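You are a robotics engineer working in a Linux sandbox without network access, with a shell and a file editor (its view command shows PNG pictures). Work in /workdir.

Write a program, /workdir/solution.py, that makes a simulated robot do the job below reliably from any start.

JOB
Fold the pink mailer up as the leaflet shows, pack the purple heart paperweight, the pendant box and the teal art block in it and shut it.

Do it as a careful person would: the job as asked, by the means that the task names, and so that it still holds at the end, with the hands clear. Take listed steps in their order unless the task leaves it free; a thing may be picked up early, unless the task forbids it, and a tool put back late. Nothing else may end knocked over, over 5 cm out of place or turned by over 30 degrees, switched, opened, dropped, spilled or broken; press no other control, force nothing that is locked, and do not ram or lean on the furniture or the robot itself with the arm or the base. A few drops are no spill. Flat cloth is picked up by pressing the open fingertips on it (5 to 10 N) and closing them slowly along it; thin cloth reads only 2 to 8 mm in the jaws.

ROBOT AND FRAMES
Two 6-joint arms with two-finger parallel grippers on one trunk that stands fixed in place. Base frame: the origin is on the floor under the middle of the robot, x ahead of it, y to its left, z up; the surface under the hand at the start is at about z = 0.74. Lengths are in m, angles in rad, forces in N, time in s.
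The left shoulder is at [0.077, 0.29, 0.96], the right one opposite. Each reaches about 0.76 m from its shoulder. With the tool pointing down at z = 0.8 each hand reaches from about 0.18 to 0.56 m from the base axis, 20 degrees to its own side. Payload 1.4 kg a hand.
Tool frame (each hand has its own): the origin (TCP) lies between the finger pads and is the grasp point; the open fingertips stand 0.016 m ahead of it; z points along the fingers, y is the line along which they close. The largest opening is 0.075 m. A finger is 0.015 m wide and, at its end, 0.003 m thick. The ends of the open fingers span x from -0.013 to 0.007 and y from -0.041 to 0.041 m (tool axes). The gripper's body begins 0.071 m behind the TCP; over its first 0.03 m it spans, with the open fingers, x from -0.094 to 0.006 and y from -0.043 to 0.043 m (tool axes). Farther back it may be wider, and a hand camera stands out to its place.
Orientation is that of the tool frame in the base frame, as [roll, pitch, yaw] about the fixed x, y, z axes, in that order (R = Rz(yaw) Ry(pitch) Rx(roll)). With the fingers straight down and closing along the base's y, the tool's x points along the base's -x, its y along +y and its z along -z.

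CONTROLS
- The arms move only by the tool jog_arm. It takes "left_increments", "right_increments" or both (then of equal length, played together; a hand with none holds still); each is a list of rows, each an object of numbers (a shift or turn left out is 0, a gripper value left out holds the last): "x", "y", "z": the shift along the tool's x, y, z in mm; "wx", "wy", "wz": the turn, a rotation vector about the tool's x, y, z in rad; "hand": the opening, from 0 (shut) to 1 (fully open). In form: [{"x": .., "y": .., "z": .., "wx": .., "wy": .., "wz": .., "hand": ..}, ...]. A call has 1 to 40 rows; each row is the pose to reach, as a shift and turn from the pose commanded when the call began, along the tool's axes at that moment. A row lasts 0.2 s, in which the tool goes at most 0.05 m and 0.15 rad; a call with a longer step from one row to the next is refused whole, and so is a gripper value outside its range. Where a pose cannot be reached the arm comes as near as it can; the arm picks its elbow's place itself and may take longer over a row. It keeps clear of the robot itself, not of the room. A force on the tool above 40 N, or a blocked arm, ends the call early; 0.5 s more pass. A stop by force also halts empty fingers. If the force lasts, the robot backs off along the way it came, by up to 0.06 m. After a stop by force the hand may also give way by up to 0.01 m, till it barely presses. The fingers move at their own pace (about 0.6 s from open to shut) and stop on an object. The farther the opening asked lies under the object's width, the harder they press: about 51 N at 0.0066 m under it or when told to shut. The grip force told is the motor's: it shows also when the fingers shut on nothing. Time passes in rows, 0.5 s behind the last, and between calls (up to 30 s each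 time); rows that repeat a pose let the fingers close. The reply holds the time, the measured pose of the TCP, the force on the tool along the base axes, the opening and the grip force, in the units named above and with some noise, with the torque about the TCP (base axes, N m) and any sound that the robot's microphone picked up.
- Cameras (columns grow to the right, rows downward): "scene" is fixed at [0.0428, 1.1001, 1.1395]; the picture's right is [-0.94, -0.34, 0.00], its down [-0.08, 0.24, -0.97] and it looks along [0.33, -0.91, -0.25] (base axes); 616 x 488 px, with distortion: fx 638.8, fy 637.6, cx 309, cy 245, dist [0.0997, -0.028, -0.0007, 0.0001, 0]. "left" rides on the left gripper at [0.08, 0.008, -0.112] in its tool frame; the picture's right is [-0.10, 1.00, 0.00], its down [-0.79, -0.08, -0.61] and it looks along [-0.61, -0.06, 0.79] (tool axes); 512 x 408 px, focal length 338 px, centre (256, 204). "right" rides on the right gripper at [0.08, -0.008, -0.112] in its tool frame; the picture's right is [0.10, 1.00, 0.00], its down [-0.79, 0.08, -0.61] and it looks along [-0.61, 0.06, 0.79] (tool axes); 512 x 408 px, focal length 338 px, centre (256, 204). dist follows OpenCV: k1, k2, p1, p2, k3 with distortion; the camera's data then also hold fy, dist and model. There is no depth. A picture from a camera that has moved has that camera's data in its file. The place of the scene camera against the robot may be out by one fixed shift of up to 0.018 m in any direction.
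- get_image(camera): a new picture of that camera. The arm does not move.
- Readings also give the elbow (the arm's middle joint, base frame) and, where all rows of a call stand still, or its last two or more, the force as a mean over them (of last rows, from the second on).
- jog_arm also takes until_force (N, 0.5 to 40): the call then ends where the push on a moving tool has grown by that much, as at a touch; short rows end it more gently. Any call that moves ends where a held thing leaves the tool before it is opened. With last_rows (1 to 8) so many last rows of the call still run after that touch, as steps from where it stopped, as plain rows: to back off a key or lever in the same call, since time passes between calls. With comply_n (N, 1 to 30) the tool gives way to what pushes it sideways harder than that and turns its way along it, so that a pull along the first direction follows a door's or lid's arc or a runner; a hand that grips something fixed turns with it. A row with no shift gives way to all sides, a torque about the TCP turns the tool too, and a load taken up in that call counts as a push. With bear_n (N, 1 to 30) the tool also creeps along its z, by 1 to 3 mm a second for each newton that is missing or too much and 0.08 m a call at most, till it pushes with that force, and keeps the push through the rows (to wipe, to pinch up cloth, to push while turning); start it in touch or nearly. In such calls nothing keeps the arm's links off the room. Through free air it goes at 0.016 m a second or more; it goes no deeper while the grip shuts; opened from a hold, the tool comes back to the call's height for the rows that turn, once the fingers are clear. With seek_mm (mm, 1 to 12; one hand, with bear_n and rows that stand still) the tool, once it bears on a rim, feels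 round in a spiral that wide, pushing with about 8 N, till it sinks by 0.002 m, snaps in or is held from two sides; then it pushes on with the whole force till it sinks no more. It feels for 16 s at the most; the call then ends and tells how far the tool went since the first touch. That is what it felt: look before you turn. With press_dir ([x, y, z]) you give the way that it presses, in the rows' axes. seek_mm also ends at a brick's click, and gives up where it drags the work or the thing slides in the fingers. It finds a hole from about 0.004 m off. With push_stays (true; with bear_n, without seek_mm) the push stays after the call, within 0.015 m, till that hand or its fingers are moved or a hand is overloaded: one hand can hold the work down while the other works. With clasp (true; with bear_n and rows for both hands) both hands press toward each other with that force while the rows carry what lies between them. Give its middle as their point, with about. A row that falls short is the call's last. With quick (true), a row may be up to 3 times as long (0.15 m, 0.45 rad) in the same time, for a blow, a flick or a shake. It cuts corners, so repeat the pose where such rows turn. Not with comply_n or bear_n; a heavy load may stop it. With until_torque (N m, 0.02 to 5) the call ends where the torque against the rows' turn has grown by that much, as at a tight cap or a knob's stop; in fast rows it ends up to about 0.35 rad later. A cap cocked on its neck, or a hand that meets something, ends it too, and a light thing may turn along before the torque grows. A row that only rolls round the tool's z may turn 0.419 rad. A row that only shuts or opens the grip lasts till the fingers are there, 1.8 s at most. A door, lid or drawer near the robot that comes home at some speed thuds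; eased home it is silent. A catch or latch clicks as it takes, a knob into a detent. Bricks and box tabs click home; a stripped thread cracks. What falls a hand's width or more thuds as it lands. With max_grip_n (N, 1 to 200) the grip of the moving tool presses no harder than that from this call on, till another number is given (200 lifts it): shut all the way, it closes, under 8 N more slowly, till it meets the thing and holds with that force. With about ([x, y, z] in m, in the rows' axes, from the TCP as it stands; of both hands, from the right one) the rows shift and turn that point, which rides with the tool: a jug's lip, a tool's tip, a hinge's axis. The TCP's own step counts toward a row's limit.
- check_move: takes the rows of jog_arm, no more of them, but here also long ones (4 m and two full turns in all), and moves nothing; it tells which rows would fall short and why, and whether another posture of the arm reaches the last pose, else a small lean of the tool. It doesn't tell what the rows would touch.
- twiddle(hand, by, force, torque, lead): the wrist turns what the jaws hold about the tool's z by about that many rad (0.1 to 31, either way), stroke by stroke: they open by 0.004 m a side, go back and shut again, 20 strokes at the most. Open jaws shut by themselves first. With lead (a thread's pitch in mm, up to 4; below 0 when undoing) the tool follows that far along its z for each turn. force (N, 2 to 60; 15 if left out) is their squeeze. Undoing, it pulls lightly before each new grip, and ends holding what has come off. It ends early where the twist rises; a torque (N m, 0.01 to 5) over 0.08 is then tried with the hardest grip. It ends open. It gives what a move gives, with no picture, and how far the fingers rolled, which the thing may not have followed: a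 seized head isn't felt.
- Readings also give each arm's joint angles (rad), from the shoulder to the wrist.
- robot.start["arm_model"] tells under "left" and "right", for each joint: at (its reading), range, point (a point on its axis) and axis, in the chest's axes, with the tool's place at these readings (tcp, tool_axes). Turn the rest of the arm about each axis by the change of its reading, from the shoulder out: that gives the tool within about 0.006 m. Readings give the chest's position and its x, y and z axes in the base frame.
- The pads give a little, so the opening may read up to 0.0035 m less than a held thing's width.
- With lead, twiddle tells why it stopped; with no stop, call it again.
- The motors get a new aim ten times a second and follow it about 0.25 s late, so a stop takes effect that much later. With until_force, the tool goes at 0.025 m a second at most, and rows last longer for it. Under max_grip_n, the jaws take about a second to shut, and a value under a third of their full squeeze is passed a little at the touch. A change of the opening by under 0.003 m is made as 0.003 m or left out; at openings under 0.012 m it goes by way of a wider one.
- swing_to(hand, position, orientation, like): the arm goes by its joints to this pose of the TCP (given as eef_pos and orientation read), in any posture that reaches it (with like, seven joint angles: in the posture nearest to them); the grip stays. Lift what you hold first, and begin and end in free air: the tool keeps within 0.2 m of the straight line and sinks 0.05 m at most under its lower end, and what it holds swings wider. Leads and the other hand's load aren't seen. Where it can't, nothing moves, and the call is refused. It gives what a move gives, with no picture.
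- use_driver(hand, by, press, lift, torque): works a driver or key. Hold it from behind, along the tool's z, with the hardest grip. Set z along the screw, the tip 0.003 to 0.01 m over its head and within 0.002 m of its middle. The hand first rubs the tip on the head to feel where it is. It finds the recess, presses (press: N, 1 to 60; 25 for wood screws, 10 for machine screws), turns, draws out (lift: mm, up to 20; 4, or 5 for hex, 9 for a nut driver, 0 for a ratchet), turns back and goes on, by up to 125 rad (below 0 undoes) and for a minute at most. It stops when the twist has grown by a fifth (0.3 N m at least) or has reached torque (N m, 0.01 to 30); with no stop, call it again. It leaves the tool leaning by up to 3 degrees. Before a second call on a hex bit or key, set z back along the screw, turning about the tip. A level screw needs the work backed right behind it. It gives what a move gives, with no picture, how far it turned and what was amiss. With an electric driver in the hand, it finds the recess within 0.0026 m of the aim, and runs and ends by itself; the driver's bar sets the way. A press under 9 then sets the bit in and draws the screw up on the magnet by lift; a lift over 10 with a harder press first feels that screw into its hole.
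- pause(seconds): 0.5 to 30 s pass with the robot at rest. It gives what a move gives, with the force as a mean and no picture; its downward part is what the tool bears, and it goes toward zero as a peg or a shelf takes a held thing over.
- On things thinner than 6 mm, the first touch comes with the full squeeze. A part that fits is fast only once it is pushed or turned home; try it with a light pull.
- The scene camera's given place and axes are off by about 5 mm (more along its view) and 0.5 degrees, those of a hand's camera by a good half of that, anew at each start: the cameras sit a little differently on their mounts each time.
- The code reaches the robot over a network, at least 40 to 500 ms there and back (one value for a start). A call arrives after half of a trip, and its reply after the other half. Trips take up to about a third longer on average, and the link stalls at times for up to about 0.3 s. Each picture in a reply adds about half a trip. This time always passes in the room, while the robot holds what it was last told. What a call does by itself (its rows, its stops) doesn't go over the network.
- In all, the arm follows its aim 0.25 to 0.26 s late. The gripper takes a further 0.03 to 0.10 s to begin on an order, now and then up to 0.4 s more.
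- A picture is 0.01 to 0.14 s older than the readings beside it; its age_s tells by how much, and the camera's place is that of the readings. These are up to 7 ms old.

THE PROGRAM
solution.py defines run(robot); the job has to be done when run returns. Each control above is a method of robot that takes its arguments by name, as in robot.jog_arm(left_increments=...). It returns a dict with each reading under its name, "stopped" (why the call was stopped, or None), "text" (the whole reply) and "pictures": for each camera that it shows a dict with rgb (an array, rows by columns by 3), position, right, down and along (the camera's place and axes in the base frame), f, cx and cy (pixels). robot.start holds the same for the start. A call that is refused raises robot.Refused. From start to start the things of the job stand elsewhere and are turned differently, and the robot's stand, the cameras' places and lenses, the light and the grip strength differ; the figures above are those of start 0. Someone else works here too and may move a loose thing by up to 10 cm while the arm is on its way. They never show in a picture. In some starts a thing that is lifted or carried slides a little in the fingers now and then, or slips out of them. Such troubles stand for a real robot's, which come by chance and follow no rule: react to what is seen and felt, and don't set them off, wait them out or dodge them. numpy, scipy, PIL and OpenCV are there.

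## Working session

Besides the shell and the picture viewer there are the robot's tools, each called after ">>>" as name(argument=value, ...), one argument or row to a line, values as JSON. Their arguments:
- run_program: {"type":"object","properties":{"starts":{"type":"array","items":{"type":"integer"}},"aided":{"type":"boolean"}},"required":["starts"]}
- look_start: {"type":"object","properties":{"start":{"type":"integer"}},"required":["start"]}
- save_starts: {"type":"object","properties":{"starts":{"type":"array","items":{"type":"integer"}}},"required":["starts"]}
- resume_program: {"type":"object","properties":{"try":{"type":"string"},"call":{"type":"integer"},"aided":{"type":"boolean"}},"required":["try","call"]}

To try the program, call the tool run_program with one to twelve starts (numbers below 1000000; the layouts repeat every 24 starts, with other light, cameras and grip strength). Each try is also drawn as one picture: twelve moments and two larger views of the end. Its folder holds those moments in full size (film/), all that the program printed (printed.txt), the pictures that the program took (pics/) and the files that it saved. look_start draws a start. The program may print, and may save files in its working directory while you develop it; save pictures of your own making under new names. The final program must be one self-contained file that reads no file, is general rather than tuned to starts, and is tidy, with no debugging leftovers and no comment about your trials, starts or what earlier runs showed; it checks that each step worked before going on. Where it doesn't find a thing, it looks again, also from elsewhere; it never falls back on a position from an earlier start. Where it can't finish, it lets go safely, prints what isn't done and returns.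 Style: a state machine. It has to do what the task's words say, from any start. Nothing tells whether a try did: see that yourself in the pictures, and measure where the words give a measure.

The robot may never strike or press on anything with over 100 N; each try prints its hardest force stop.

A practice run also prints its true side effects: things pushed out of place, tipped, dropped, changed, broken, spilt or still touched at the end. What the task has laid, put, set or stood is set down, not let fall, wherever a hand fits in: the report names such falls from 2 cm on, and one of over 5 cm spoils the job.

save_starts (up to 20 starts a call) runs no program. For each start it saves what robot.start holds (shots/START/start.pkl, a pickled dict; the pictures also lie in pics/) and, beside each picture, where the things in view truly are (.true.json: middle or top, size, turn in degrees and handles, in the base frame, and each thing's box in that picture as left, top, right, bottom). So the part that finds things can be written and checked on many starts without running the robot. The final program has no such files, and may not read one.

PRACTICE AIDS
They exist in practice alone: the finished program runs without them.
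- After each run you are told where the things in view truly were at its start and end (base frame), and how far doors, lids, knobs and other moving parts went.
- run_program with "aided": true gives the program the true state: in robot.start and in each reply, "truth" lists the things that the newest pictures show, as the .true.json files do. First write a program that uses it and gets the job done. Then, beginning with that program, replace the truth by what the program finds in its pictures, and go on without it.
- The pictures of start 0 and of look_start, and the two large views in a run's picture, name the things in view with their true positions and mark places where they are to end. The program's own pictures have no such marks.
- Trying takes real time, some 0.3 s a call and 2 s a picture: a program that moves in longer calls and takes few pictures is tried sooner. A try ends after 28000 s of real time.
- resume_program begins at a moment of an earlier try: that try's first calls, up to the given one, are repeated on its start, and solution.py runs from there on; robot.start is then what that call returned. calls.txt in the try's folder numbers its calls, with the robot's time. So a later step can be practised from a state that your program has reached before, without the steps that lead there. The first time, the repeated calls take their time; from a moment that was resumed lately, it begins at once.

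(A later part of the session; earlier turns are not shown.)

```bash
cd /workdir; cat s/kin.py s/arm.py s/card.py
```

```text
from contextlib import suppress

import numpy as np
import cv2
from scipy.spatial.transform import Rotation as Rot
from scipy.optimize import least_squares
from scipy.ndimage import map_coordinates

DEG = np.pi / 180
SIDES = ('left', 'right')


def unit(v):
    v = np.asarray(v, float)
    return v / np.linalg.norm(v)


def rot(vec):
    return cv2.Rodrigues(np.asarray(vec, float))[0]


def rotvec(R):
    return Rot.from_matrix(R).as_rotvec()


def pose(R=np.eye(3), p=(0, 0, 0)):
    T = np.eye(4)
    T[:3, :3] = R
    T[:3, 3] = p
    return T


def inv(T):
    return pose(T[:3, :3].T, -T[:3, :3].T @ T[:3, 3])


def apply(T, pts):
    return np.asarray(pts, float) @ T[:3, :3].T + T[:3, 3]


def hinge(point, axis, angle):
    R = rot(np.asarray(axis, float) * angle)
    return pose(R, np.asarray(point, float) - R @ point)


def blend(A, B, s):
    R = A[:3, :3] @ rot(s * rotvec(A[:3, :3].T @ B[:3, :3]))
    return pose(R, A[:3, 3] + s * (B[:3, 3] - A[:3, 3]))


def read_pose(reply, side):
    R = Rot.from_euler('xyz', reply[side + '_orientation']).as_matrix()
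    return pose(R, reply[side + '_eef_pos'])


class Chain:
    """Kinematics of one arm in the base frame."""
    USED = [0, 1, 3, 4, 5, 6]

    def __init__(self, start, side):
        m = start['arm_model'][side]
        chest = pose(np.array(start['chest axes']).T, start['chest position'])
        self.at = np.array(m['at'])[self.USED]
        self.range = np.array(m['range'])[self.USED]
        self.point = apply(chest, np.array(m['point'])[self.USED])
        self.axis = np.array([unit(chest[:3, :3] @ m['axis'][i]) for i in self.USED])
        axes = Rot.from_matrix(np.array(m['tool_axes']).T).as_matrix()
        self.tool = chest @ pose(axes, m['tcp'])

    def frames(self, q):
        """The tool's pose and the joints' points and axes."""
        T, points, axes = np.eye(4), [], []
        for p, a, d in zip(self.point, self.axis, q - self.at):
            points.append(T[:3, :3] @ p + T[:3, 3])
            axes.append(T[:3, :3] @ a)
            T = T @ hinge(p, a, d)
        return T @ self.tool, np.array(points), np.array(axes)

    def fk(self, q):
        return self.frames(q)[0]

    def jacobian(self, q):
        T, points, axes = self.frames(q)
        return T, np.vstack([np.cross(axes, T[:3, 3] - points).T, axes.T])

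    def ik(self, goal, q, shift=0.):
        """Joints nearest to the goal, and what is left of the way (m, rad)."""
        q = np.array(q, float)
        weight = np.array([1, 1, 1, .2, .2, .2])
        for _ in range(40):
            T, J = self.jacobian(q + shift)
            e = np.r_[goal[:3, 3] - T[:3, 3], rotvec(goal[:3, :3] @ T[:3, :3].T)]
            if np.abs(e).max() < 2e-5:
                break
            J = J * weight[:, None]
            step = np.linalg.solve(J.T @ J + 1e-5 * np.eye(6), J.T @ (e * weight))
            new = np.clip(q + step * min(1, .4 / np.abs(step).max()), *self.range.T)
            if np.abs(new - q).max() < 1e-6:
                break
            q = new
        return q, np.linalg.norm(e[:3]), np.linalg.norm(e[3:])


TABLE = 0.74
DOWN = np.diag([-1., 1., -1.])
MOUNT = {'left': pose(rot([-.49651, -.54713, 1.60107]), [.0801, .0078, -.1115]),
         'right': pose(rot([-.53319, -.48349, 1.41522]), [.0801, -.0078, -.1108])}


class Failure(Exception):
    """A step could not be done."""


class Slipped(Failure):
    """What the fingers held has left them."""


class Arm:
    """One arm with the errors of its joints, base and camera mount."""
    SAG = np.array([0, .04, .03, .58, .7, 0]) * DEG
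    MASS = np.array([1.25, .85, .46, .35, .55])
    STIFFNESS = np.array([300., 280., 200., 16., 14., 9.])
    SPREAD = np.r_[np.array([.5, .5, .6, 4, 1.8, 1.8]) * DEG,
                   [.7 * DEG, .7 * DEG, .3 * DEG], [.012, .018, .005],
                   [.5 * DEG] * 3, [.0035] * 3]

    def __init__(self, start, side):
        self.side = side
        self.chain = Chain(start, side)
        self.error = np.zeros(18)
        self.q = self.chain.at.copy()
        self.aim_q = self.q.copy()
        self.aim = read_pose(start, side)
        self.hand = 1.
        self.read(start)
        self.goal = self.tool()

    def read(self, reply):
        self.q = self.chain.ik(read_pose(reply, self.side), np.array(reply[self.side + '_joint angles'])[Chain.USED])[0]
        self.gap = reply[self.side + '_finger_gap']
        self.force = np.array(reply.get(self.side + '_mean force', reply[self.side + '_force']))

    def sag(self, q):
        T, points, axes = self.chain.frames(q)
        centres = np.vstack([(points[1:5] + points[2:]) / 2, apply(T, [-.044, 0, -.095])])
        torque = np.zeros(6)
        for j in range(1, 5):
            lever = self.MASS[j - 1:] @ (centres[j - 1:] - points[j])
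            torque[j] = 9.81 * (axes[j, 1] * lever[0] - axes[j, 0] * lever[1])
        return self.SAG * torque

    def base(self, error):
        shoulder = self.chain.point[1]
        R = rot(error[6:9])
        return pose(R, shoulder - R @ shoulder + error[9:12])

    def tool(self, q=None, error=None, sag=None):
        """True pose of the tool at these joint readings."""
        q = self.q if q is None else q
        error = self.error if error is None else error
        sag = self.sag(q) if sag is None else sag
        return self.base(error) @ self.chain.fk(q + error[:6] + sag)

    def mount(self, error=None):
        error = self.error if error is None else error
        return MOUNT[self.side] @ pose(rot(error[12:15]), error[15:18])

    def solve(self, goal, q=None):
        """Joint readings at which the tool truly has this pose, and by how much (m) it falls short."""
        q = self.aim_q if q is None else q
        shift = self.error[:6] + self.sag(q)
        for _ in range(2):
            q = self.chain.ik(inv(self.base(self.error)) @ goal, q, shift)[0]
            shift = self.error[:6] + self.sag(q)
        got = self.tool(q)
        return q, np.linalg.norm(got[:3, 3] - goal[:3, 3]) + .1 * np.linalg.norm(rotvec(got[:3, :3].T @ goal[:3, :3]))

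    def give(self, q, push):
        """How far the joints give way when the fingertips push with this force."""
        T, points, axes = self.chain.frames(q)
        return np.cross(axes, apply(T, [0, 0, .016]) - points) @ push * (1 / self.STIFFNESS + self.SAG)

    def loaded(self):
        """True pose of the tool, with what the links give under the present push."""
        return self.tool(self.q + (self.q - self.aim_q) * self.SAG * self.STIFFNESS)


class Rig:
    """Both arms, moved in true poses."""

    def __init__(self, robot):
        self.robot = robot
        self.arms = {side: Arm(robot.start, side) for side in SIDES}
        self.clicks = 0

    def __getitem__(self, side):
        return self.arms[side]

    def take(self, reply):
        """Note what a reply tells. A call that ends early resets both commanded poses."""
        trouble = reply['stopped'] or next((line for line in reply['text'].splitlines() if 'out of reach' in line), None)
        self.clicks += any('heard' in line and 'click' in line for line in reply['text'].splitlines())
        for arm in self.arms.values():
            arm.read(reply)
            if trouble:
                arm.aim, arm.aim_q, arm.goal = arm.chain.fk(arm.q), arm.q, arm.tool()
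        return trouble

    def pause(self, seconds):
        self.take(self.robot.pause(seconds=seconds))

    def swing(self, side, q):
        """Move through free air to these joints; this also renews the commanded pose."""
        arm = self[side]
        T = arm.chain.fk(q)
        try:
            reply = self.robot.swing_to(hand=side, position=T[:3, 3].tolist(), like=np.insert(q, 2, 0).tolist(),
                                        orientation=Rot.from_matrix(T[:3, :3]).as_euler('xyz').tolist())
        except self.robot.Refused as refusal:
            raise Failure(str(refusal))
        arm.aim, arm.aim_q, arm.goal = T, np.array(q), arm.tool(q)
        trouble = self.take(reply)
        if trouble:
            raise Failure(trouble)

    def shortened(self, rows):
        """The same rows, equal in number for both arms, with the long ones cut up."""
        result, last = {side: [] for side in rows}, {side: self[side].aim_q for side in rows}
        for k in range(max(len(steps) for steps in rows.values())):
            goals = {side: steps[min(k, len(steps) - 1)] for side, steps in rows.items()}
            parts = 1
            for side, (q, _, _) in goals.items():
                fk = self[side].chain.fk
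                step = inv(fk(last[side])) @ fk(last[side] + (q - last[side]) / 10)
                parts = max(parts, 1 + int(10 * max(np.linalg.norm(step[:3, 3]) / .04, np.linalg.norm(rotvec(step[:3, :3])) / .125)))
            for side, (q, hand, goal) in goals.items():
                result[side] += [(last[side] + (q - last[side]) * (n + 1) / parts, hand, goal) for n in range(parts)]
                last[side] = q
        return result

    def play(self, rows, **options):
        """Play rows of (joints, opening, true pose) for one or both arms."""
        rows = self.shortened(rows)
        for first in range(0, len(next(iter(rows.values()))), 40):
            call = {}
            for side, steps in rows.items():
                back = inv(self[side].aim)
                call[side + '_increments'] = []
                for q, hand, _ in steps[first:first + 40]:
                    step = back @ self[side].chain.fk(q)
                    values = np.r_[step[:3, 3] * 1000, rotvec(step[:3, :3]), hand]
                    call[side + '_increments'].append(dict(zip(('x', 'y', 'z', 'wx', 'wy', 'wz', 'hand'), values.tolist())))
            try:
                reply = self.robot.jog_arm(**call, **options)
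            except self.robot.Refused as refusal:
                raise Failure(str(refusal))
            for side, steps in rows.items():
                arm = self[side]
                arm.aim_q, arm.hand, arm.goal = steps[first:first + 40][-1]
                arm.aim = arm.chain.fk(arm.aim_q)
            trouble = self.take(reply)
            if trouble:
                raise Slipped(trouble) if 'left the tool' in trouble else Failure(trouble)

    def look(self, side):
        return View(self.robot.get_image(camera=side)['pictures'][side], self[side])


# The mailer's frame: origin under the middle of its floor, x along the long side, y towards the lid.
THICK = .003
HALF_X, HALF_Y, WALL = .0882, .0515, .058


def mirrored(points):
    return [(-x, y) for x, y in reversed(points)]


def build_panels():
    """For each panel: its parent, a point on its crease, the crease's axis and its outline in the flat blank (mm)."""
    def whole(half):
        return half + mirrored(half)

    ear = [(85, 53.8), (126.5, 54.3), (131.3, 58.5), (131, 93.2), (108, 106.5), (85, 107.8)]
    panels = {
        'floor': (None, (0, 0), (1, 0), whole([(88.2, -51.5), (88.2, 51.5)])),
        'front': ('floor', (0, -51.5), (-1, 0), whole([(.1, -99.5), (6.2, -101.5), (9.6, -105.5), (10.5, -110), (85, -110), (85, -51.5)])),
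        'back': ('floor', (0, 51.5), (1, 0), whole([(85, 51.5), (85, 109.4)])),
        'lid': ('back', (0, 109.4), (1, 0), whole([(77, 109.4), (77, 208.5)])),
        'tuck': ('lid', (0, 208.5), (1, 0), whole([(73.4, 208.5), (73.3, 243), (71.2, 248.9), (68.2, 253.4), (61.6, 258.8), (56, 261.7)]))}
    for tag, g in (('R', 1), ('L', -1)):
        side = {
            'front ear': ('front', 85, [(x, -y) for x, y in reversed(ear)]),
            'back ear': ('back', 85, ear),
            'outer': ('floor', 88.2, [(88.2, -53.3), (146.4, -53.3), (146.4, 53.3), (88.2, 53.3)]),
            'top': ('outer' + tag, 146.4, [(146.4, -49.2), (153.2, -49.2), (153.2, 49.2), (146.4, 49.2)]),
            'inner': ('top' + tag, 153.2, [(153.2, -49.2), (210.5, -46.2), (210.5, 46.2), (153.2, 49.2)]),
            'wing': ('lid', 77, [(77, 111.5), (88.6, 114), (100.3, 121.3), (110.5, 131.7), (119.3, 143.5), (125.6, 154.7), (125.5, 186.7), (77, 203.5)])}
        for name, (parent, x, outline) in side.items():
            panels[name + tag] = (parent, (g * x, 0), (0, -g), outline if g > 0 else mirrored(outline))
    return {name: (parent, np.array([*point, 1.5]) / 1000, np.array([*axis, 0.]), np.array(outline) / 1000)
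            for name, (parent, point, axis, outline) in panels.items()}


PANELS = build_panels()


def panel_poses(angles):
    """Where each panel of the flat blank has gone, in the mailer's frame (angles in degrees)."""
    poses = {None: np.eye(4)}
    for name, (parent, point, axis, _) in PANELS.items():
        poses[name] = poses[parent] @ hinge(point, axis, angles.get(name, 0.) * DEG)
    return poses


def flat_rim(step=.004):
    """Points on the rim of the flat blank, with their outward normals."""
    outlines = [panel[3].astype('f4') for panel in PANELS.values()]
    points, normals = [], []
    for outline in outlines:
        for a, b in zip(outline, np.roll(outline, -1, 0)):
            count = int(np.linalg.norm(b - a) / step + .5)
            normal = unit([b[1] - a[1], a[0] - b[0]])
            for p in a + (np.arange(count)[:, None] + .5) / max(count, 1) * (b - a):
                probe = tuple((p + .004 * normal).tolist())
                if all(cv2.pointPolygonTest(o, probe, True) < -.002 for o in outlines):
                    points.append([*p, THICK])
                    normals.append([*normal, 0])
    return np.array(points), np.array(normals)


RIM, RIM_NORMAL = flat_rim()


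def on_table(x, y, yaw):
    return pose(rot([0, 0, yaw]), [x, y, TABLE])


class Mailer:
    """What is known of the mailer: its place (x, y, yaw) and the angles of its creases (degrees)."""

    def __init__(self, place, angles=None):
        self.place = np.array(place, float)
        self.angles = dict.fromkeys(PANELS, 0.) | (angles or {})

    @property
    def frame(self):
        return on_table(*self.place)

    def panel(self, name, angles=None):
        """Pose of a panel in the mailer's frame, with some creases at other angles."""
        return panel_poses(self.angles | (angles or {}))[name]
```

```bash
cd /workdir; cat s/hand.py s/rest.py s/fold.py
```

```text
UP = np.array([0, 0, 1.])
X, Y = np.eye(3)[:2]
TIP = np.array([.003, 0, .016])
FULL_GAP = .075


def mm(*values):
    return np.array(values, float) / 1000


def shift(vector):
    return pose(p=vector)


def hand_pose(point, pointing, closing, on=TIP):
    """Tool pose whose fingers point and close as given, with the tool's point `on` at `point`."""
    z = unit(pointing)
    y = unit(np.asarray(closing, float) - z * (z @ closing))
    R = np.array([np.cross(y, z), y, z]).T
    return pose(R, np.asarray(point) - R @ on)


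def drawn_back(T, distance):
    return T @ shift([0, 0, -distance])


def lean(towards, degrees):
    """The direction that leans from straight down towards a level direction."""
    return np.cos(degrees * DEG) * -UP + np.sin(degrees * DEG) * unit([*towards[:2], 0])


def sweep(first, last, step):
    return np.linspace(first, last, int(abs(last - first) / step) + 2)


class Room:
    frame = np.eye(4)


ROOM = Room()


class Hand:
    """One hand, moved about in the frame of a thing. Its sign is that of the mailer's x on its side."""

    def __init__(self, rig, side, thing):
        self.rig, self.side, self.arm, self.thing = rig, side, rig[side], thing
        self.sign, self.tag = (1, 'R') if side == 'right' else (-1, 'L')

    @property
    def goal(self):
        """The pose to which the hand was last sent."""
        return inv(self.thing.frame) @ self.arm.goal

    def where(self, on=TIP):
        return apply(inv(self.thing.frame) @ self.arm.loaded(), on)

    def rows(self, poses, gaps=None, pushes=(0, 0, 0)):
        """Rows through these poses; the joints are led on by as much as they give under the pushes."""
        frame, q, rows = self.thing.frame, self.arm.aim_q, []
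        hands = np.broadcast_to(self.arm.hand if gaps is None else np.divide(gaps, FULL_GAP), len(poses))
        for T, hand, push in zip(poses, hands, np.broadcast_to(pushes, (len(poses), 3))):
            q, short = self.arm.solve(frame @ T, q)
            if short > .004:
                raise Failure(f'the {self.side} hand cannot reach {np.round((frame @ T)[:3, 3], 3)}')
            rows.append((q + self.arm.give(q, frame[:3, :3] @ push), float(hand), frame @ T))
        return rows

    def follow(self, poses, gaps=None, pushes=(0, 0, 0), **options):
        self.rig.play({self.side: self.rows(poses, gaps, pushes)}, **options)

    def line(self, *goals, speed=.16):
        """Poses, one for each row, along straight lines through the goals."""
        poses = [self.goal]
        for B in goals:
            A = poses[-1]
            seconds = max(np.linalg.norm(B[:3, 3] - A[:3, 3]) / speed, np.linalg.norm(rotvec(A[:3, :3].T @ B[:3, :3])) / .6)
            count = max(1, int(np.ceil(seconds / .2)))
            poses += [blend(A, B, (k + 1) / count) for k in range(count)]
        return poses

    def go(self, *goals, gap=None, speed=.16):
        self.follow(self.line(*goals, speed=speed), gap)

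    def swing(self, T):
        q, short = self.arm.solve(self.thing.frame @ T, self.arm.chain.at)
        if short > .004:
            raise Failure(f'the {self.side} hand cannot reach {np.round((self.thing.frame @ T)[:3, 3], 3)}')
        self.rig.swing(self.side, q)

    def grip(self, gap, force=200):
        self.rig.play({self.side: [(self.arm.aim_q, gap / FULL_GAP, self.arm.goal)] * 2}, max_grip_n=force)

    def press(self, T, force, aside=(0, 0, 0), gap=0.):
        """Set the fingertips down at T and bear on it with this force, then push aside as well."""
        self.go(shift(.03 * UP) @ T, shift(.006 * UP) @ T, gap=gap)
        push = .7 * force
        self.follow([shift(.003 * UP) @ T] + [T] * 4, pushes=np.outer([0, .2, .6, 1, 1], -push * UP))
        push += np.clip(.7 * (force - self.arm.force[2]), -.4 * force, .4 * force)
        self.follow([T] * 3, pushes=np.outer([.4, .8, 1], aside) - push * UP)

    def pinch(self, T, gap=.035, force=45):
        """Take hold of card at T."""
        self.go(drawn_back(T, .06), gap=gap)
        self.go(T, speed=.09)
        self.grip(0, force)
        if not .0012 < self.arm.gap < .013:
            raise Failure(f'the {self.side} hand did not get hold of the card')

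    def let_go(self, gap=.03, back=.06):
        self.grip(gap)
        self.go(drawn_back(self.goal, back))


def rest_pose(sign):
    """Where a hand waits and looks at the mailer, in the mailer's frame."""
    heading = unit([-sign, .8, 0])
    return hand_pose(mm(sign * 165, -70, 215), lean(heading, 10), np.cross(UP, heading))


def drag(rig, mailer, place, press=9.):
    """Slide the flat blank to a place, with a fingertip of each hand on it."""
    first, last = mailer.frame, on_table(*place)
    across = blend(first, last, .5)[1, :3]
    pairs = [(mm(-120, 0, 3), mm(120, 0, 3)), (mm(0, -85, 3), mm(0, 155, 3)), (mm(-105, -75, 3), mm(105, 75, 3)), (mm(-105, 75, 3), mm(105, -75, 3))]
    points = sorted(max(pairs, key=lambda pair: abs(unit(pair[0] - pair[1]) @ across)), key=lambda point: -point @ across)
    hands = [Hand(rig, side, ROOM) for side in SIDES]
    ways = [[hand_pose(apply(blend(first, last, s), point), lean([.6, hand.sign, 0], 12), Y) for s in np.linspace(0, 1, 14)] for hand, point in zip(hands, points)]
    pushes = [press * (.65 * unit(way[-1][:3, 3] - way[0][:3, 3] + 1e-6) - UP) for way in ways]

    def both(rows):
        rig.play({hand.side: rows(hand, way, push) for hand, way, push in zip(hands, ways, pushes)})

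    for hand, way in zip(hands, ways):
        hand.swing(shift(.06 * UP) @ way[0])
    both(lambda hand, way, _: hand.rows(hand.line(shift(.006 * UP) @ way[0]), 0.))
    both(lambda hand, way, _: hand.rows([shift(.003 * UP) @ way[0], way[0], way[0]], pushes=np.outer([0, -.5, -1], press * UP)))
    both(lambda hand, way, push: hand.rows(way, pushes=push))
    for _ in range(2):
        for hand, way, push in zip(hands, ways, pushes):
            aside = (push + 150 * (apply(way[-1], TIP) - hand.where()))[:2]
            push[:2] = aside * min(1, .8 * press / np.linalg.norm(aside))
        both(lambda hand, way, push: hand.rows([way[-1]] * 2, pushes=push))
    both(lambda hand, way, _: hand.rows([way[-1]] + hand.line(shift(.08 * UP) @ way[-1])))
    mailer.place = np.array(place, float)


def tip_on(name, mailer, x, y, off, angles):
    """The point that lies `off` outside a panel at (x, y) of the flat blank (mm), in the mailer's frame."""
    return apply(mailer.panel(name, angles), mm(x, y, -off))


class Flap:
    """A flap of the blank that is lifted from the table by the side of the shut fingers at its edge."""

    def __init__(self, hand, crease, inward, length, closing):
        self.hand, self.crease, self.inward, self.length, self.closing = hand, crease, inward, length, closing
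        self.on = TIP + [0, np.sign(closing @ inward) * .0015, 0]

    def along(self, angle):
        """From the flap's edge to its crease."""
        return self.inward * np.cos(angle * DEG) - UP * np.sin(angle * DEG)

    def edge(self, angle):
        return self.crease - self.length * self.along(angle)

    def pose(self, point, forward, aside):
        return hand_pose(point, forward * self.inward - UP + aside * X * (self.inward @ Y), self.closing, self.on)

    def pry(self, preload, top=28):
        """Lift the flat flap a little way by friction, so that it keeps a bend; tell whether the finger kept its edge."""
        def at(angle, outside=0., height=0.):
            return self.pose(self.edge(angle) - outside * self.inward + height * UP, -np.tan((2 + .62 * angle) * DEG), .3)

        hand = self.hand
        hand.go(at(0, .005, .03), at(0, .005, .006), gap=0)
        hand.follow([at(0, .005, z) for z in (.003, 0, 0)], pushes=np.outer([0, 0, -6], UP))
        height = hand.where(self.on)[2]
        hand.follow([at(0, d, height) for d in (.005, .002, 0, 0, 0)], pushes=np.outer([0, .3, .6, 1, 1], preload * self.inward) - 5 * UP)
        for angles in np.split(np.linspace(0, top, 9)[1:], [5]):
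            hand.follow([at(a, 0, height) for a in angles], pushes=[preload * self.along(a) + 1.5 * UP for a in angles])
            kept = (hand.where(self.on) - self.edge(angles[-1])) @ self.inward < .013
            if not kept:
                break
            hand.rig.pause(4)
        hand.go(hand.goal, at(0, .012, .03))
        return kept

    def fold(self, first, top, preload):
        """Fold the flap from where it stands to well past upright, and hold it there till the crease has set."""
        overlap = min(.012, self.edge(first)[2] - .001)

        def at(angle, away=(0, 0, 0)):
            over = np.clip((angle - 80) / 25, 0, 1)
            face = self.edge(angle) + .011 * self.along(angle) + .003 * self.along(angle + 90)
            point = (self.edge(angle) - overlap * UP) * (1 - over) + face * over
            return self.pose(point + away, np.interp(angle, [10, 50, 130], [0, .2, .3]), np.interp(angle, [35, 110], [.3, .85]))

        def push(angle):
            return preload * np.clip((70 - angle) / 35, 0, 1) * self.along(angle) + (2.5 + 2 * (angle > 135)) * self.along(angle - 90)

        outside = -(.008 + first * .0002) * self.inward
        self.hand.go(at(first, outside + .04 * UP), at(first, outside), gap=0)
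        self.hand.follow([at(first, outside / 2)] + [at(first)] * 3, pushes=np.outer([0, .4, .8, 1], preload * self.inward))
        angles = sweep(first, top, 6)[1:]
        self.hand.follow([at(a) for a in angles], pushes=[push(a) for a in angles])
        self.hand.rig.pause(10)
        self.hand.go(*[at(a) for a in sweep(top, 80, 10)], at(80, -.015 * self.inward + .03 * UP))


class Folder:
    """The moves that fold the mailer. One hand always holds it while the other works."""

    def __init__(self, rig, mailer):
        self.rig, self.mailer = rig, mailer
        self.left, self.right = (Hand(rig, side, mailer) for side in SIDES)

    def other(self, hand):
        return self.left if hand is self.right else self.right

    def hold_down(self, x, y, aside, back=0.):
        self.right.press(hand_pose(mm(x, y, 3), lean([-1, -back, 0], 42), -Y), 19, aside)

    def leave_floor(self):
        self.right.go(shift(mm(20, 0, 60)) @ self.right.goal, shift(mm(100, 0, 110)) @ self.right.goal)

    def stand_up(self, name, flap, preload):
        first = self.mailer.angles[name]
        if first > 9 or any(flap.pry(preload) for _ in range(3)):
            flap.fold(max(first, 12), 158, .7 * preload)
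        self.leave_floor()

    def front_wall(self):
        self.hold_down(12, 26, -5 * Y, .4)
        self.stand_up('front', Flap(self.left, mm(-48, -51.5, 0), Y, .0585, Y), 9)

    def handle(self):
        """Stand the left back ear up, as a handle for the back wall."""
        self.hold_down(60, 75, -3 * X)
        self.stand_up('back earL', Flap(self.left, mm(-85, 75, 0), X, .0463, -X), 7)

    def on_handle(self, back):
        point = tip_on('back earL', self.mailer, -113, 86.5, -1.5, {'back': back, 'back earL': 90})
        return hand_pose(point, lean(Y, np.interp(back, [0, 50, 90], [5, 12, 43])), -X)

    def back_wall(self):
        """Pull the back wall upright by its ear, and keep it so."""
        first = self.mailer.angles['back']
        self.hold_down(45, 5, 2 * Y)
        self.left.pinch(self.on_handle(first), force=25)
        angles = sweep(first, 91, 6)
        pulls = [3 * unit(self.on_handle(a + 1)[:3, 3] - self.on_handle(a)[:3, 3]) * np.clip((a - first) / 25, 0, 1) for a in angles]
        self.left.follow([self.on_handle(a) for a in angles], pushes=pulls)
        self.left.follow([self.on_handle(91)] * 2, pushes=-7 * UP, max_grip_n=45)
        self.leave_floor()
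        self.mailer.angles['back'] = 90

    def let_back_wall_go(self):
        self.left.go(*[self.on_handle(a) for a in sweep(90, 58, 8)])
        self.left.let_go()
        self.mailer.angles['back'] = 53

    def hold_front_wall(self, hand):
        def at(angle):
            return self.mailer.panel('front', {'front': angle}) @ hand_pose(
                mm(hand.sign * 45, -90, 1.5), [-hand.sign * np.sin(40 * DEG), np.cos(40 * DEG), 0], -hand.sign * UP)

        hand.pinch(at(self.mailer.angles['front']))
        hand.follow([at(90)] * 2, pushes=-7 * UP)
        self.mailer.angles['front'] = 90

    def ear(self, hand, wall, top=168):
        """Fold an ear in with the shut fingers, from outside."""
        name, h = f'{wall} ear{hand.tag}', hand.sign

        def at(angle, away=(0, 0, 0)):
            point = tip_on(name, self.mailer, h * 116, 86.5 if wall == 'back' else -86.5, 5.5, {name: angle})
            heading = [-h, .2 if wall == 'front' else np.interp(angle, [20, 120], [0, .6]), 0]
            return hand_pose(point + mm(*away), lean(heading, 38 if wall == 'front' else 52), np.cross(UP, heading))

        first = min(self.mailer.angles[name] - 25, 60)
        hand.go(at(first, (h * 40, 0, 50)), at(first, (h * 30, 0, 0)), gap=0)
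        hand.follow(hand.line(at(first)) + [at(a) for a in sweep(first, top, 10)] + [at(top)])
        self.rig.pause(10)
        hand.go(at(120), at(95), at(95, (h * 25, 0, 50)))
        self.mailer.angles[name] = 92

    def astride(self, hand, z, x=85.):
        return hand_pose(mm(hand.sign * x, -12, z), lean(Y, 27), -X)

    def on_roll(self, hand, outer, curl, tilt, gap, off):
        """The finger that leads the side flap, `off` outside it near its edge."""
        h, tag = hand.sign, hand.tag
        point = tip_on('inner' + tag, self.mailer, h * 196.5, -12, off, {'outer' + tag: outer, 'top' + tag: curl / 2, 'inner' + tag: curl / 2})
        turn = rot(Y * h * tilt * DEG)
        return hand_pose(point, turn @ lean(Y, 27), turn @ -X, TIP + [0, h * gap / 2, 0])

    def roll(self, hand):
        """Roll a side wall over the ears. The other hand, which holds the mailer, tips it so that a finger gets under the flap."""
        holder, h = self.other(hand), hand.sign
        held = holder.goal
        tipped = hinge(mm(-h * 88, 0, 0), Y, -h * 7 * DEG) @ held
        under = self.on_roll(hand, 15, 0, 45, 0, 14)
        hand.go(shift(mm(h * 40, 0, 60)) @ under, shift(mm(h * 40, 0, 0)) @ under, gap=0)
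        holder.go(tipped, speed=.05)
        hand.go(under, speed=.08)
        holder.follow([blend(tipped, held, .5), held, held], pushes=np.outer([0, -3, -8], UP))
        hand.follow([self.on_roll(hand, a, 0, 45, 0, 2 + 14 * np.tan(max(0, 55 - a) * DEG)) for a in np.linspace(15, 90, 12)])
        curls = np.r_[10:171:10, 175, 175]
        gaps = np.interp(curls, [0, 20, 80, 110, 140, 160, 175], [0, 0, .07, .065, .045, .03, .018])
        hand.follow([self.on_roll(hand, 90, c, np.interp(c, [0, 100, 130], [45, 8, 0]), g, 1) for c, g in zip(curls, gaps)], gaps)
        self.mailer.angles |= {name + hand.tag: 90 for name in ('outer', 'top', 'inner')}

    def seat(self, hand):
        """Squeeze the roll till its tab is over the slot, and stroke the inner wall down with a light grip."""
        clicks = self.rig.clicks
        for slack in (.0009, .0004, .0013, 0.):
            with suppress(Slipped):
                hand.follow([self.astride(hand, 26, 82)] * 4, 0., max_grip_n=200)
                self.rig.pause(1.5)
                thickness = hand.arm.gap
                if not .006 < thickness < .012:
                    continue
                hand.grip(.015)
                hand.follow([self.astride(hand, 27, 84)] * 3, thickness + slack)
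                hand.follow([self.astride(hand, z, 84) for z in (22, 17, 12, 9, 9)], pushes=-5 * UP)
            if self.rig.clicks > clicks:
                break
            hand.follow([self.astride(hand, 26, 82)] * 3, .018)
        hand.let_go(back=.07)

    def press_home(self, hand):
        hand.press(hand_pose(mm(hand.sign * 83.5, -12, 61), lean([-hand.sign * .3, 1, 0], 32), -X), 18)
        hand.go(shift(mm(0, 0, 40)) @ hand.goal)

    def rest(self, *hands):
        for hand in hands:
            hand.go(rest_pose(hand.sign), gap=FULL_GAP)

    def withdraw(self):
        """Let go of whatever the hands hold and bring them to rest."""
        for hand in (self.right, self.left):
            with suppress(Failure):
                hand.let_go(min(FULL_GAP, hand.arm.gap + .02), .07 * (hand.where()[2] < .17))
        self.rest(self.right, self.left)

    def right_back_ear(self):
        self.back_wall()
        self.rest(self.right)
        self.ear(self.right, 'back')
        self.rest(self.right)
        self.let_back_wall_go()

    def front_ear(self, hand):
        self.hold_front_wall(self.other(hand))
        self.ear(hand, 'front')
        self.rest(hand)
        self.other(hand).let_go()

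    def side_wall(self, hand):
        if hand is self.right:
            self.back_wall()
            self.rest(hand)
        else:
            self.right.pinch(self.astride(self.right, 30))
        self.roll(hand)
        self.seat(hand)
        self.press_home(hand)
        self.rest(hand)
        self.other(hand).let_go()
```

```bash
cd /workdir; cat s/vision.py s/calib.py; cat d/dev0.py d/f1.py
```

```text
class View:
    """A picture of a hand camera, with the joint readings at which it was taken."""

    def __init__(self, picture, arm):
        self.arm, self.gap = arm, arm.gap
        self.f, self.centre = picture['f'], np.array([picture['cx'], picture['cy']])
        axes = Rot.from_matrix(np.array([picture['right'], picture['down'], picture['along']]).T).as_matrix()
        self.q = arm.chain.ik(pose(axes, picture['position']) @ inv(MOUNT[arm.side]), arm.q)[0]
        self.sag = arm.sag(self.q)
        self.rgb = cv2.GaussianBlur(picture['rgb'].astype('f4'), (0, 0), .7)
        logs = np.log(cv2.GaussianBlur(self.rgb, (0, 0), .7) + 3)
        self.red, self.yellow = logs[..., 0] - logs[..., 1], logs[..., 1] - logs[..., 2]
        self.bright = self.rgb.max(2)
        self.pink = (self.red > .17) & (self.red < .7) & (self.yellow > -.13) & (self.yellow < .1 + .2 * self.red) & (self.bright > 45)
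        self.blue = (self.red < -.04) & (self.red > -.33) & (self.yellow < .05) & (self.yellow > -.25) & (self.bright > 45)

    def camera(self, error=None):
        return self.arm.tool(self.q, error, self.sag) @ self.arm.mount(error)

    def pixels(self, points):
        """Pixels of points in the camera's frame."""
        return points[..., :2] / np.maximum(points[..., 2:], 1e-3) * self.f + self.centre

    def project(self, points):
        return self.pixels(apply(inv(self.camera()), points))

    def on_plane(self, pixels, z):
        """Where the rays of these pixels meet the level plane at height z."""
        C = self.camera()
        pixels = np.asarray(pixels, float)
        rays = np.concatenate([(pixels - self.centre) / self.f, np.ones(pixels.shape[:-1] + (1,))], -1) @ C[:3, :3].T
        return C[:3, 3] + rays * ((z - C[2, 3]) / np.minimum(rays[..., 2:], -1e-3))


def sample(image, pixels, outside=0.):
    return map_coordinates(image, [pixels[..., 1], pixels[..., 0]], order=1, cval=outside, output=float)


def find_blank(view):
    """Rough place (x, y, yaw) of the flat blank on the table, and how well it matches."""
    cell, half = .005, 56
    xs, ys = np.arange(-.1, 1., cell), np.arange(-.6, .6, cell)
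    grid = np.stack([*np.meshgrid(xs, ys), np.full((len(ys), len(xs)), TABLE)], -1)
    local = apply(inv(view.camera()), grid)
    evidence = sample(view.pink.astype('f4') - view.blue, view.pixels(local)) * (local[..., 2] > .05)
    best = (-np.inf, None)
    for yaw in np.arange(0, 360, 4) * DEG:
        shape = np.zeros((2 * half + 1,) * 2, 'u1')
        for panel in PANELS.values():
            corners = panel[3] @ rot([0, 0, yaw])[:2, :2].T / cell + half
            cv2.fillPoly(shape, [np.round(corners).astype('i4')], 1)
        kernel = 2. * shape - cv2.dilate(shape, np.ones((11, 11)))
        score = cv2.filter2D(evidence.astype('f4'), -1, kernel.astype('f4'), borderType=cv2.BORDER_CONSTANT) / shape.sum()
        row, col = np.unravel_index(score.argmax(), score.shape)
        if score[row, col] > best[0]:
            best = score[row, col], np.array([xs[col], ys[row], yaw])
    return best[1], best[0]


def rim_edges(view, T, reach):
    """Where the picture turns from pink to table, across the rim of the blank at T in the camera's frame."""
    at = view.pixels(apply(T, RIM))
    along = view.pixels(apply(T, RIM + np.cross([0, 0, .001], RIM_NORMAL))) - at
    across = np.c_[along[:, 1], -along[:, 0]] / (np.linalg.norm(along, axis=1)[:, None] + 1e-9)
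    across *= np.sign(((view.pixels(apply(T, RIM + .001 * RIM_NORMAL)) - at) * across).sum(1))[:, None]
    steps = np.arange(-reach - 3, reach + 3.1, .5)
    probes = at[:, None] + steps[:, None] * across[:, None]
    redness = sample(view.rgb[..., 0] - view.rgb[..., 2], probes)
    framed = (sample(view.pink.astype('f4'), probes[:, :-12]) > .5) & (sample(view.blue.astype('f4'), probes[:, 12:]) > .5)
    drop = (redness[:, 4:-8] - redness[:, 8:-4]) * framed
    steps = steps[6:-6]
    k = np.clip(np.argmax(drop * np.exp(-.5 * (steps / reach) ** 2), 1), 1, len(steps) - 2)
    a, b, c = (drop[np.arange(len(k)), k + d] for d in (-1, 0, 1))
    good = (a > 0) & (c > 0) & (b >= a) & (b >= c) & (b > 8)
    offset = steps[k] + .25 * (a - c) / np.minimum(a - 2 * b + c, -1e-6)
    return RIM[good], (at + offset[:, None] * across)[good], across[good]


def nudge(x):
    return pose(rot(x[:3]), x[3:6])


def fit_blank(view, mailer):
    """Pose of the flat blank in the camera's frame and the weights of that measurement, or None."""
    T = inv(view.camera()) @ mailer
    for reach in (36, 28, 20, 12, 6, 3, 3):
        points, found, across = rim_edges(view, T, reach)
        if len(points) < 45:
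            return None

        def gaps(x):
            return ((view.pixels(apply(nudge(x) @ T, points)) - found) * across).sum(1)

        fit = least_squares(lambda x: np.r_[gaps(x), x[:3] * reach * 3, x[3:] * reach * 100], np.zeros(6),
                            loss='cauchy', f_scale=max(.5, reach / 6), max_nfev=12)
        T = nudge(fit.x) @ T
    rest = gaps(np.zeros(6))
    if np.median(np.abs(rest)) > .5:
        return None
    J = np.array([(gaps(d) - rest) / 1e-5 for d in np.eye(6) * 1e-5]).T
    spread = np.linalg.inv(J.T @ J / len(J) * 12 + np.eye(6)) * .3 ** 2 + np.diag([.001 ** 2] * 3 + [.0002 ** 2] * 3)
    return T, np.linalg.cholesky(np.linalg.inv(spread)).T


def apex(gap, sign):
    """The end of one finger as its camera sees it, in the tool's frame."""
    return np.array([.0045, sign * (gap / 2 + .0013), .016])


def find_apexes(views):
    """Pixels of both fingers' ends, from pictures taken at one opening."""
    view = views[0]
    image = np.percentile([v.bright for v in views], 70, axis=0).astype('f4')
    to_camera = inv(MOUNT[view.arm.side])
    found = []
    for sign in (1, -1):
        tip, root = view.pixels(apply(to_camera, apex(view.gap, sign) + [[0, 0, 0], [0, sign * .001, -.015]]))
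        ahead = unit(tip - root)
        steps = np.arange(-26, 26, .25)
        grid = tip + np.stack(np.meshgrid(steps, steps), -1)
        patch = sample(image, grid)
        dark = patch < (np.percentile(patch, 5) + np.percentile(patch, 65)) / 2
        _, labels, stats, _ = cv2.connectedComponentsWithStats(dark.astype('u1'))
        finger = grid[labels == 1 + stats[1:, cv2.CC_STAT_AREA].argmax()]
        lead = finger @ ahead
        end = finger[lead > lead.max() - 3].mean(0)
        found.append(end + ahead * (np.percentile(lead[lead > lead.max() - 3], 92) - end @ ahead))
    return np.array(found)


def viewing_pose(side, place, target, heading):
    """Tool pose that puts the camera at place, looking at target, with the picture's down towards heading."""
    along = unit(np.asarray(target) - place)
    down = np.array([np.cos(heading), np.sin(heading), 0])
    down = unit(down - along * (down @ along))
    return pose(np.array([np.cross(down, along), down, along]).T, place) @ inv(MOUNT[side])


def park_pose(side):
    return pose(DOWN, [.26, .36 if side == 'left' else -.36, .98])


def adjust(rig, sightings, place, apexes=()):
    """Fit both arms' errors and the blank's place to all sightings of it; return that place."""
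    def misfit(x):
        errors = dict(zip(SIDES, x[3:].reshape(2, -1) * Arm.SPREAD))
        mailer = on_table(*(place + x[:3] * .01))
        parts = [x[3:]]
        for view, T, weights in sightings:
            E = inv(view.camera(errors[view.arm.side])) @ mailer @ inv(T)
            e = weights @ np.r_[cv2.Rodrigues(E[:3, :3])[0].ravel(), E[:3, 3]]
            parts.append(e / (1 + e @ e / 30) ** .25)
        for view, pixels in apexes:
            tips = apply(inv(view.arm.mount(errors[view.arm.side])), [apex(view.gap, 1), apex(view.gap, -1)])
            e = (view.pixels(tips) - pixels).ravel() / .4
            parts.append(e / (1 + e @ e / 100) ** .25)
        return np.concatenate(parts)

    x = np.concatenate([np.zeros(3)] + [rig[side].error / Arm.SPREAD for side in SIDES])
    fit = least_squares(misfit, x, max_nfev=8)
    for side, error in zip(SIDES, fit.x[3:].reshape(2, -1)):
        rig[side].error = error * Arm.SPREAD
    print('adjust', len(sightings), round(fit.cost, 1))
    return place + fit.x[:3] * .01


def survey(rig):
    """Find the blank and calibrate both arms on it."""
    for side in SIDES:
        rig.swing(side, rig[side].solve(park_pose(side))[0])
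    sightings, apexes, place = [], [], None
    for side, g in zip(SIDES, (1, -1)):
        arm = rig[side]
        rig.swing(side, arm.solve(pose(DOWN, [.3, g * .04, 1.]))[0])
        view = rig.look(side)
        rough, score = find_blank(view)
        print(side, 'rough', rough, score)
        place = rough if place is None else place
        seen = fit_blank(view, on_table(*rough))
        if seen:
            sightings.append((view, *seen))
            place = adjust(rig, sightings, place, apexes)
        middle = apply(on_table(*place), [0, .03, 0])
        for dx, dy, z, heading in ((-.18, .0, .26, 0), (-.2, .16, .28, -.6), (-.05, .2, .27, -1.5), (-.1, .1, .36, -1.),
                                   (-.16, -.1, .3, .5), (-.06, -.12, .3, 1.3), (-.12, .05, .3, 1.), (.0, .1, .3, -1.7),
                                   (-.24, .05, .22, .0), (-.1, .0, .34, -.2)):
            T = viewing_pose(side, middle + [dx, g * dy, z], middle + [.04, 0, 0], g * heading)
            q, short = arm.solve(T, arm.chain.at)
            T = arm.tool(q)
            if short > .03 or T[2, 3] < TABLE + .08:
                continue
            try:
                rig.swing(side, np.clip(q, arm.chain.range[:, 0] + .03, arm.chain.range[:, 1] - .03))
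            except rig.robot.Refused:
                continue
            view = rig.look(side)
            seen = fit_blank(view, on_table(*place))
            if seen:
                sightings.append((view, *seen))
        views = [view for view, _, _ in sightings if view.arm is arm]
        apexes.append((views[0], find_apexes(views)))
        place = adjust(rig, sightings, place, apexes)
        rig.swing(side, arm.solve(park_pose(side), arm.chain.at)[0])
    return place, sightings


import pickle, base64, sys, copy
np.set_printoptions(precision=3, suppress=True, linewidth=200)
SHORT = {'front wall': 'F', 'back wall': 'B', 'lid': 'lid', 'tuck flap': 'tuck', 'left front ear': 'feL', 'right front ear': 'feR', 'left back ear': 'beL', 'right back ear': 'beR',
         'left outer wall': 'oL', 'right outer wall': 'oR', 'left wall top': 'tL', 'right wall top': 'tR', 'left inner wall': 'iL', 'right inner wall': 'iR', 'left lid wing': 'wL', 'right lid wing': 'wR'}
NAME = dict(F='front', B='back', lid='lid', tuck='tuck', **{a + t: b + t for a, b in dict(fe='front ear', be='back ear', o='outer', t='top', i='inner', w='wing').items() for t in 'LR'})
HIDE = {'call', 'play', 'follow', 'run', 'wrapped', '<listcomp>', '<genexpr>', '<module>', 'main', 'step'}
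class Log:
    def __init__(self, robot, base=0):
        self.r = robot; self.start = robot.start; self.Refused = robot.Refused; self.log = [('start', {}, robot.start)]; self.n = base; self.last = robot.start; self.marks = {}
        self.lines = []; self.known = {}; self.shown = {}; self.rig = None; self.mailer = None; self.film = None; self.M = None
    def note(self, *a):
        self.lines.append('      # ' + ' '.join(str(x) for x in a))
    def __getattr__(self, name):
        def call(**k):
            f = sys._getframe(1); names = []
            while f is not None and f.f_globals is globals():
                if f.f_code.co_name not in HIDE: names.append(f.f_code.co_name)
                f = f.f_back
            self.n += 1
            r = getattr(self.r, name)(**k); self.log.append((name, k, r)); self.last = r; r['n'] = self.n; r['where'] = '.'.join(names[::-1][-4:])
            s = f"{self.n:4d} {r.get('clock', 0) or 0:5.0f} {r['where']}"
            for t in r.get('truth', []):
                if 'now' in t and t['name'].startswith('pink mailer '): self.known[SHORT[t['name'][12:]]] = t['now']
                if t['name'] == 'pink mailer': self.M = (*t['centre'][:2], t['yaw'], t['tilt'])
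            ch = {n: v for n, v in self.known.items() if abs(v - self.shown.get(n, 0)) > 1.5}; self.shown.update(ch)
            s += ' | ' + ' '.join(f'{n}={v:.0f}' for n, v in ch.items())
            if self.M and self.M != self.shown.get('M'): s += f' M={self.M[0]*1e3:.0f},{self.M[1]*1e3:.0f},{self.M[2]:.0f},t{self.M[3]}'; self.shown['M'] = self.M
            if name == 'get_image' and self.rig:
                r['arms'] = {sd: dict(error=a.error.copy(), q=a.q.copy(), gap=a.gap) for sd, a in self.rig.arms.items()}; r['known'] = dict(self.known); r['M'] = self.M
                if self.mailer: r['belief'] = (self.mailer.place.copy(), dict(self.mailer.angles))
            if any('heard' in l for l in r['text'].split('\n')): s += ' ' + ' '.join(l for l in r['text'].split('\n') if 'heard' in l)
            if r['stopped']: s += ' STOP ' + r['stopped']; print('STOP', self.n, r['where'], r['stopped'][:90])
            self.lines.append(s); self.moved = [sd for sd in SIDES if sd + '_increments' in k or k.get('hand') == sd]
            return r
        return call
    def save(self):
        pickle.dump(self.log, open('log.pkl', 'wb')); pickle.dump(self.marks, open('marks.pkl', 'wb')); open('trace.txt', 'w').write('\n'.join(self.lines) + '\n')

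def _wrap():
    play = Rig.play
    def wrapped(self, rows, **o):
        L = self.robot; L.rig = self
        try: play(self, rows, **o)
        finally:
            M = L.mailer.frame if L.mailer else np.eye(4)
            for sd in rows:
                a = self[sd]; p = apply(inv(M) @ a.loaded(), [.003, 0, .016]); g = apply(inv(M) @ a.goal, [.003, 0, .016])
                L.lines[-1] += f" |{sd[0]} {np.round(p * 1e3).astype(int)} d{np.round((p - g) * 1e3).astype(int)} g{a.gap * 1e3:.1f}"
            if L.film:
                for c in L.film(list(rows), L.last.get('where', '')): L.get_image(camera=c); L.lines.pop() if L.lines[-1].endswith('| ') else None
    Rig.play = wrapped
_wrap()

def mark(rig, name, **state):
    r = rig.robot
    r.marks[name] = dict(n=r.n, start={k: v for k, v in r.start.items() if k not in ('pictures', 'truth')}, clicks=rig.clicks, known=dict(r.known), M=r.M,
                         arms={s: dict(error=a.error, aim=a.aim, aim_q=a.aim_q, hand=a.hand, q=a.q, gap=a.gap, force=a.force, goal=a.goal) for s, a in rig.arms.items()}, state=pickle.loads(pickle.dumps(state)))
    r.lines.append(f'MARK {name} {r.n}')

def restore(robot):
    m = pickle.loads(base64.b64decode(RESUME)); robot = Log(robot, m['n']); robot.start = m['start']; rig = Rig(robot); robot.rig = rig
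    robot.known = dict(m.get('known', {})); robot.M = m.get('M'); rig.clicks = m.get('clicks', 0)
    for s in SIDES:
        rig[s].__dict__.update(m['arms'][s])
        if 'goal' not in m['arms'][s]: rig[s].goal = rig[s].tool(rig[s].aim_q)
    return rig, m['state']

def angles_known(rig):
    return {NAME[k]: v for k, v in rig.robot.known.items()}

MOCK = False
def inspect(F):
    rig = F.rig
    for h in (F.left, F.right): rig.look(h.side)
    rig.robot.get_image(camera='scene')
    if MOCK: return
    F.mailer.angles |= angles_known(rig)
    M = rig.robot.M
    if M and not hasattr(F, 'M0'): F.M0, F.p0 = M, F.mailer.place.copy()
    if M: F.mailer.place = F.p0 + (np.array(M[:3]) - F.M0[:3]) * [1, 1, DEG]
    print(rig.robot.n, ' '.join(f'{k}={v:.0f}' for k, v in rig.robot.known.items() if abs(v) > 2), M)

def run(robot):
    rig, st = restore(robot)
    F = Folder(rig, Mailer(st['place'], st.get('angles'))); rig.robot.mailer = F.mailer; F.__dict__.update(st.get('extra', {})); A = F.mailer.angles; L, R = F.left, F.right
    rig.robot.film = lambda sides, w: ['scene'] if any(k in w for k in ('fold', 'back_wall', '.ear', 'roll', 'seat')) and not w.endswith('.go') and 'press' not in w else []
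    S = [('drag', lambda: A['front'] > 5 or F.mailer.place[0] > .41, lambda: drag(rig, F.mailer, [.425, 0, -90 * DEG]), {}),
         ('front', lambda: A['front'] > 75, F.front_wall, {'front': 90}),
         ('handle', lambda: A['back earL'] > 75, F.handle, {'back earL': 90}),
         ('beR', lambda: A['back earR'] > 75, F.right_back_ear, {}),
         ('feR', lambda: A['front earR'] > 75, lambda: F.front_ear(R), {}),
         ('feL', lambda: A['front earL'] > 75, lambda: F.front_ear(L), {}),
         ('sideR', lambda: A['topR'] > 80 and A['outerR'] > 80, lambda: F.side_wall(R), {}),
         ('sideL', lambda: A['topL'] > 80 and A['outerL'] > 80, lambda: F.side_wall(L), {})]
    tries = {}
    try:
        inspect(F)
        while True:
            todo = [s for s in S if not s[1]()]
            if not todo: break
            name, _, act, fake = todo[0]; tries[name] = tries.get(name, 0) + 1
            mark(rig, name + str(tries[name]), place=F.mailer.place, angles=A, extra={k: getattr(F, k) for k in ('M0', 'p0') if hasattr(F, k)})
            if tries[name] > (1 if name.startswith('side') else 3): break
            try: act(); F.rest(R, L)
            except Failure as e: print('FAILED', name, str(e)[:70]); rig.robot.note('FAILED', e); F.withdraw()
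            inspect(F)
            if MOCK: A |= fake
        mark(rig, 'end', place=F.mailer.place, angles=A, extra={k: getattr(F, k) for k in ('M0', 'p0') if hasattr(F, k)})
    finally:
        rig.robot.save()
```

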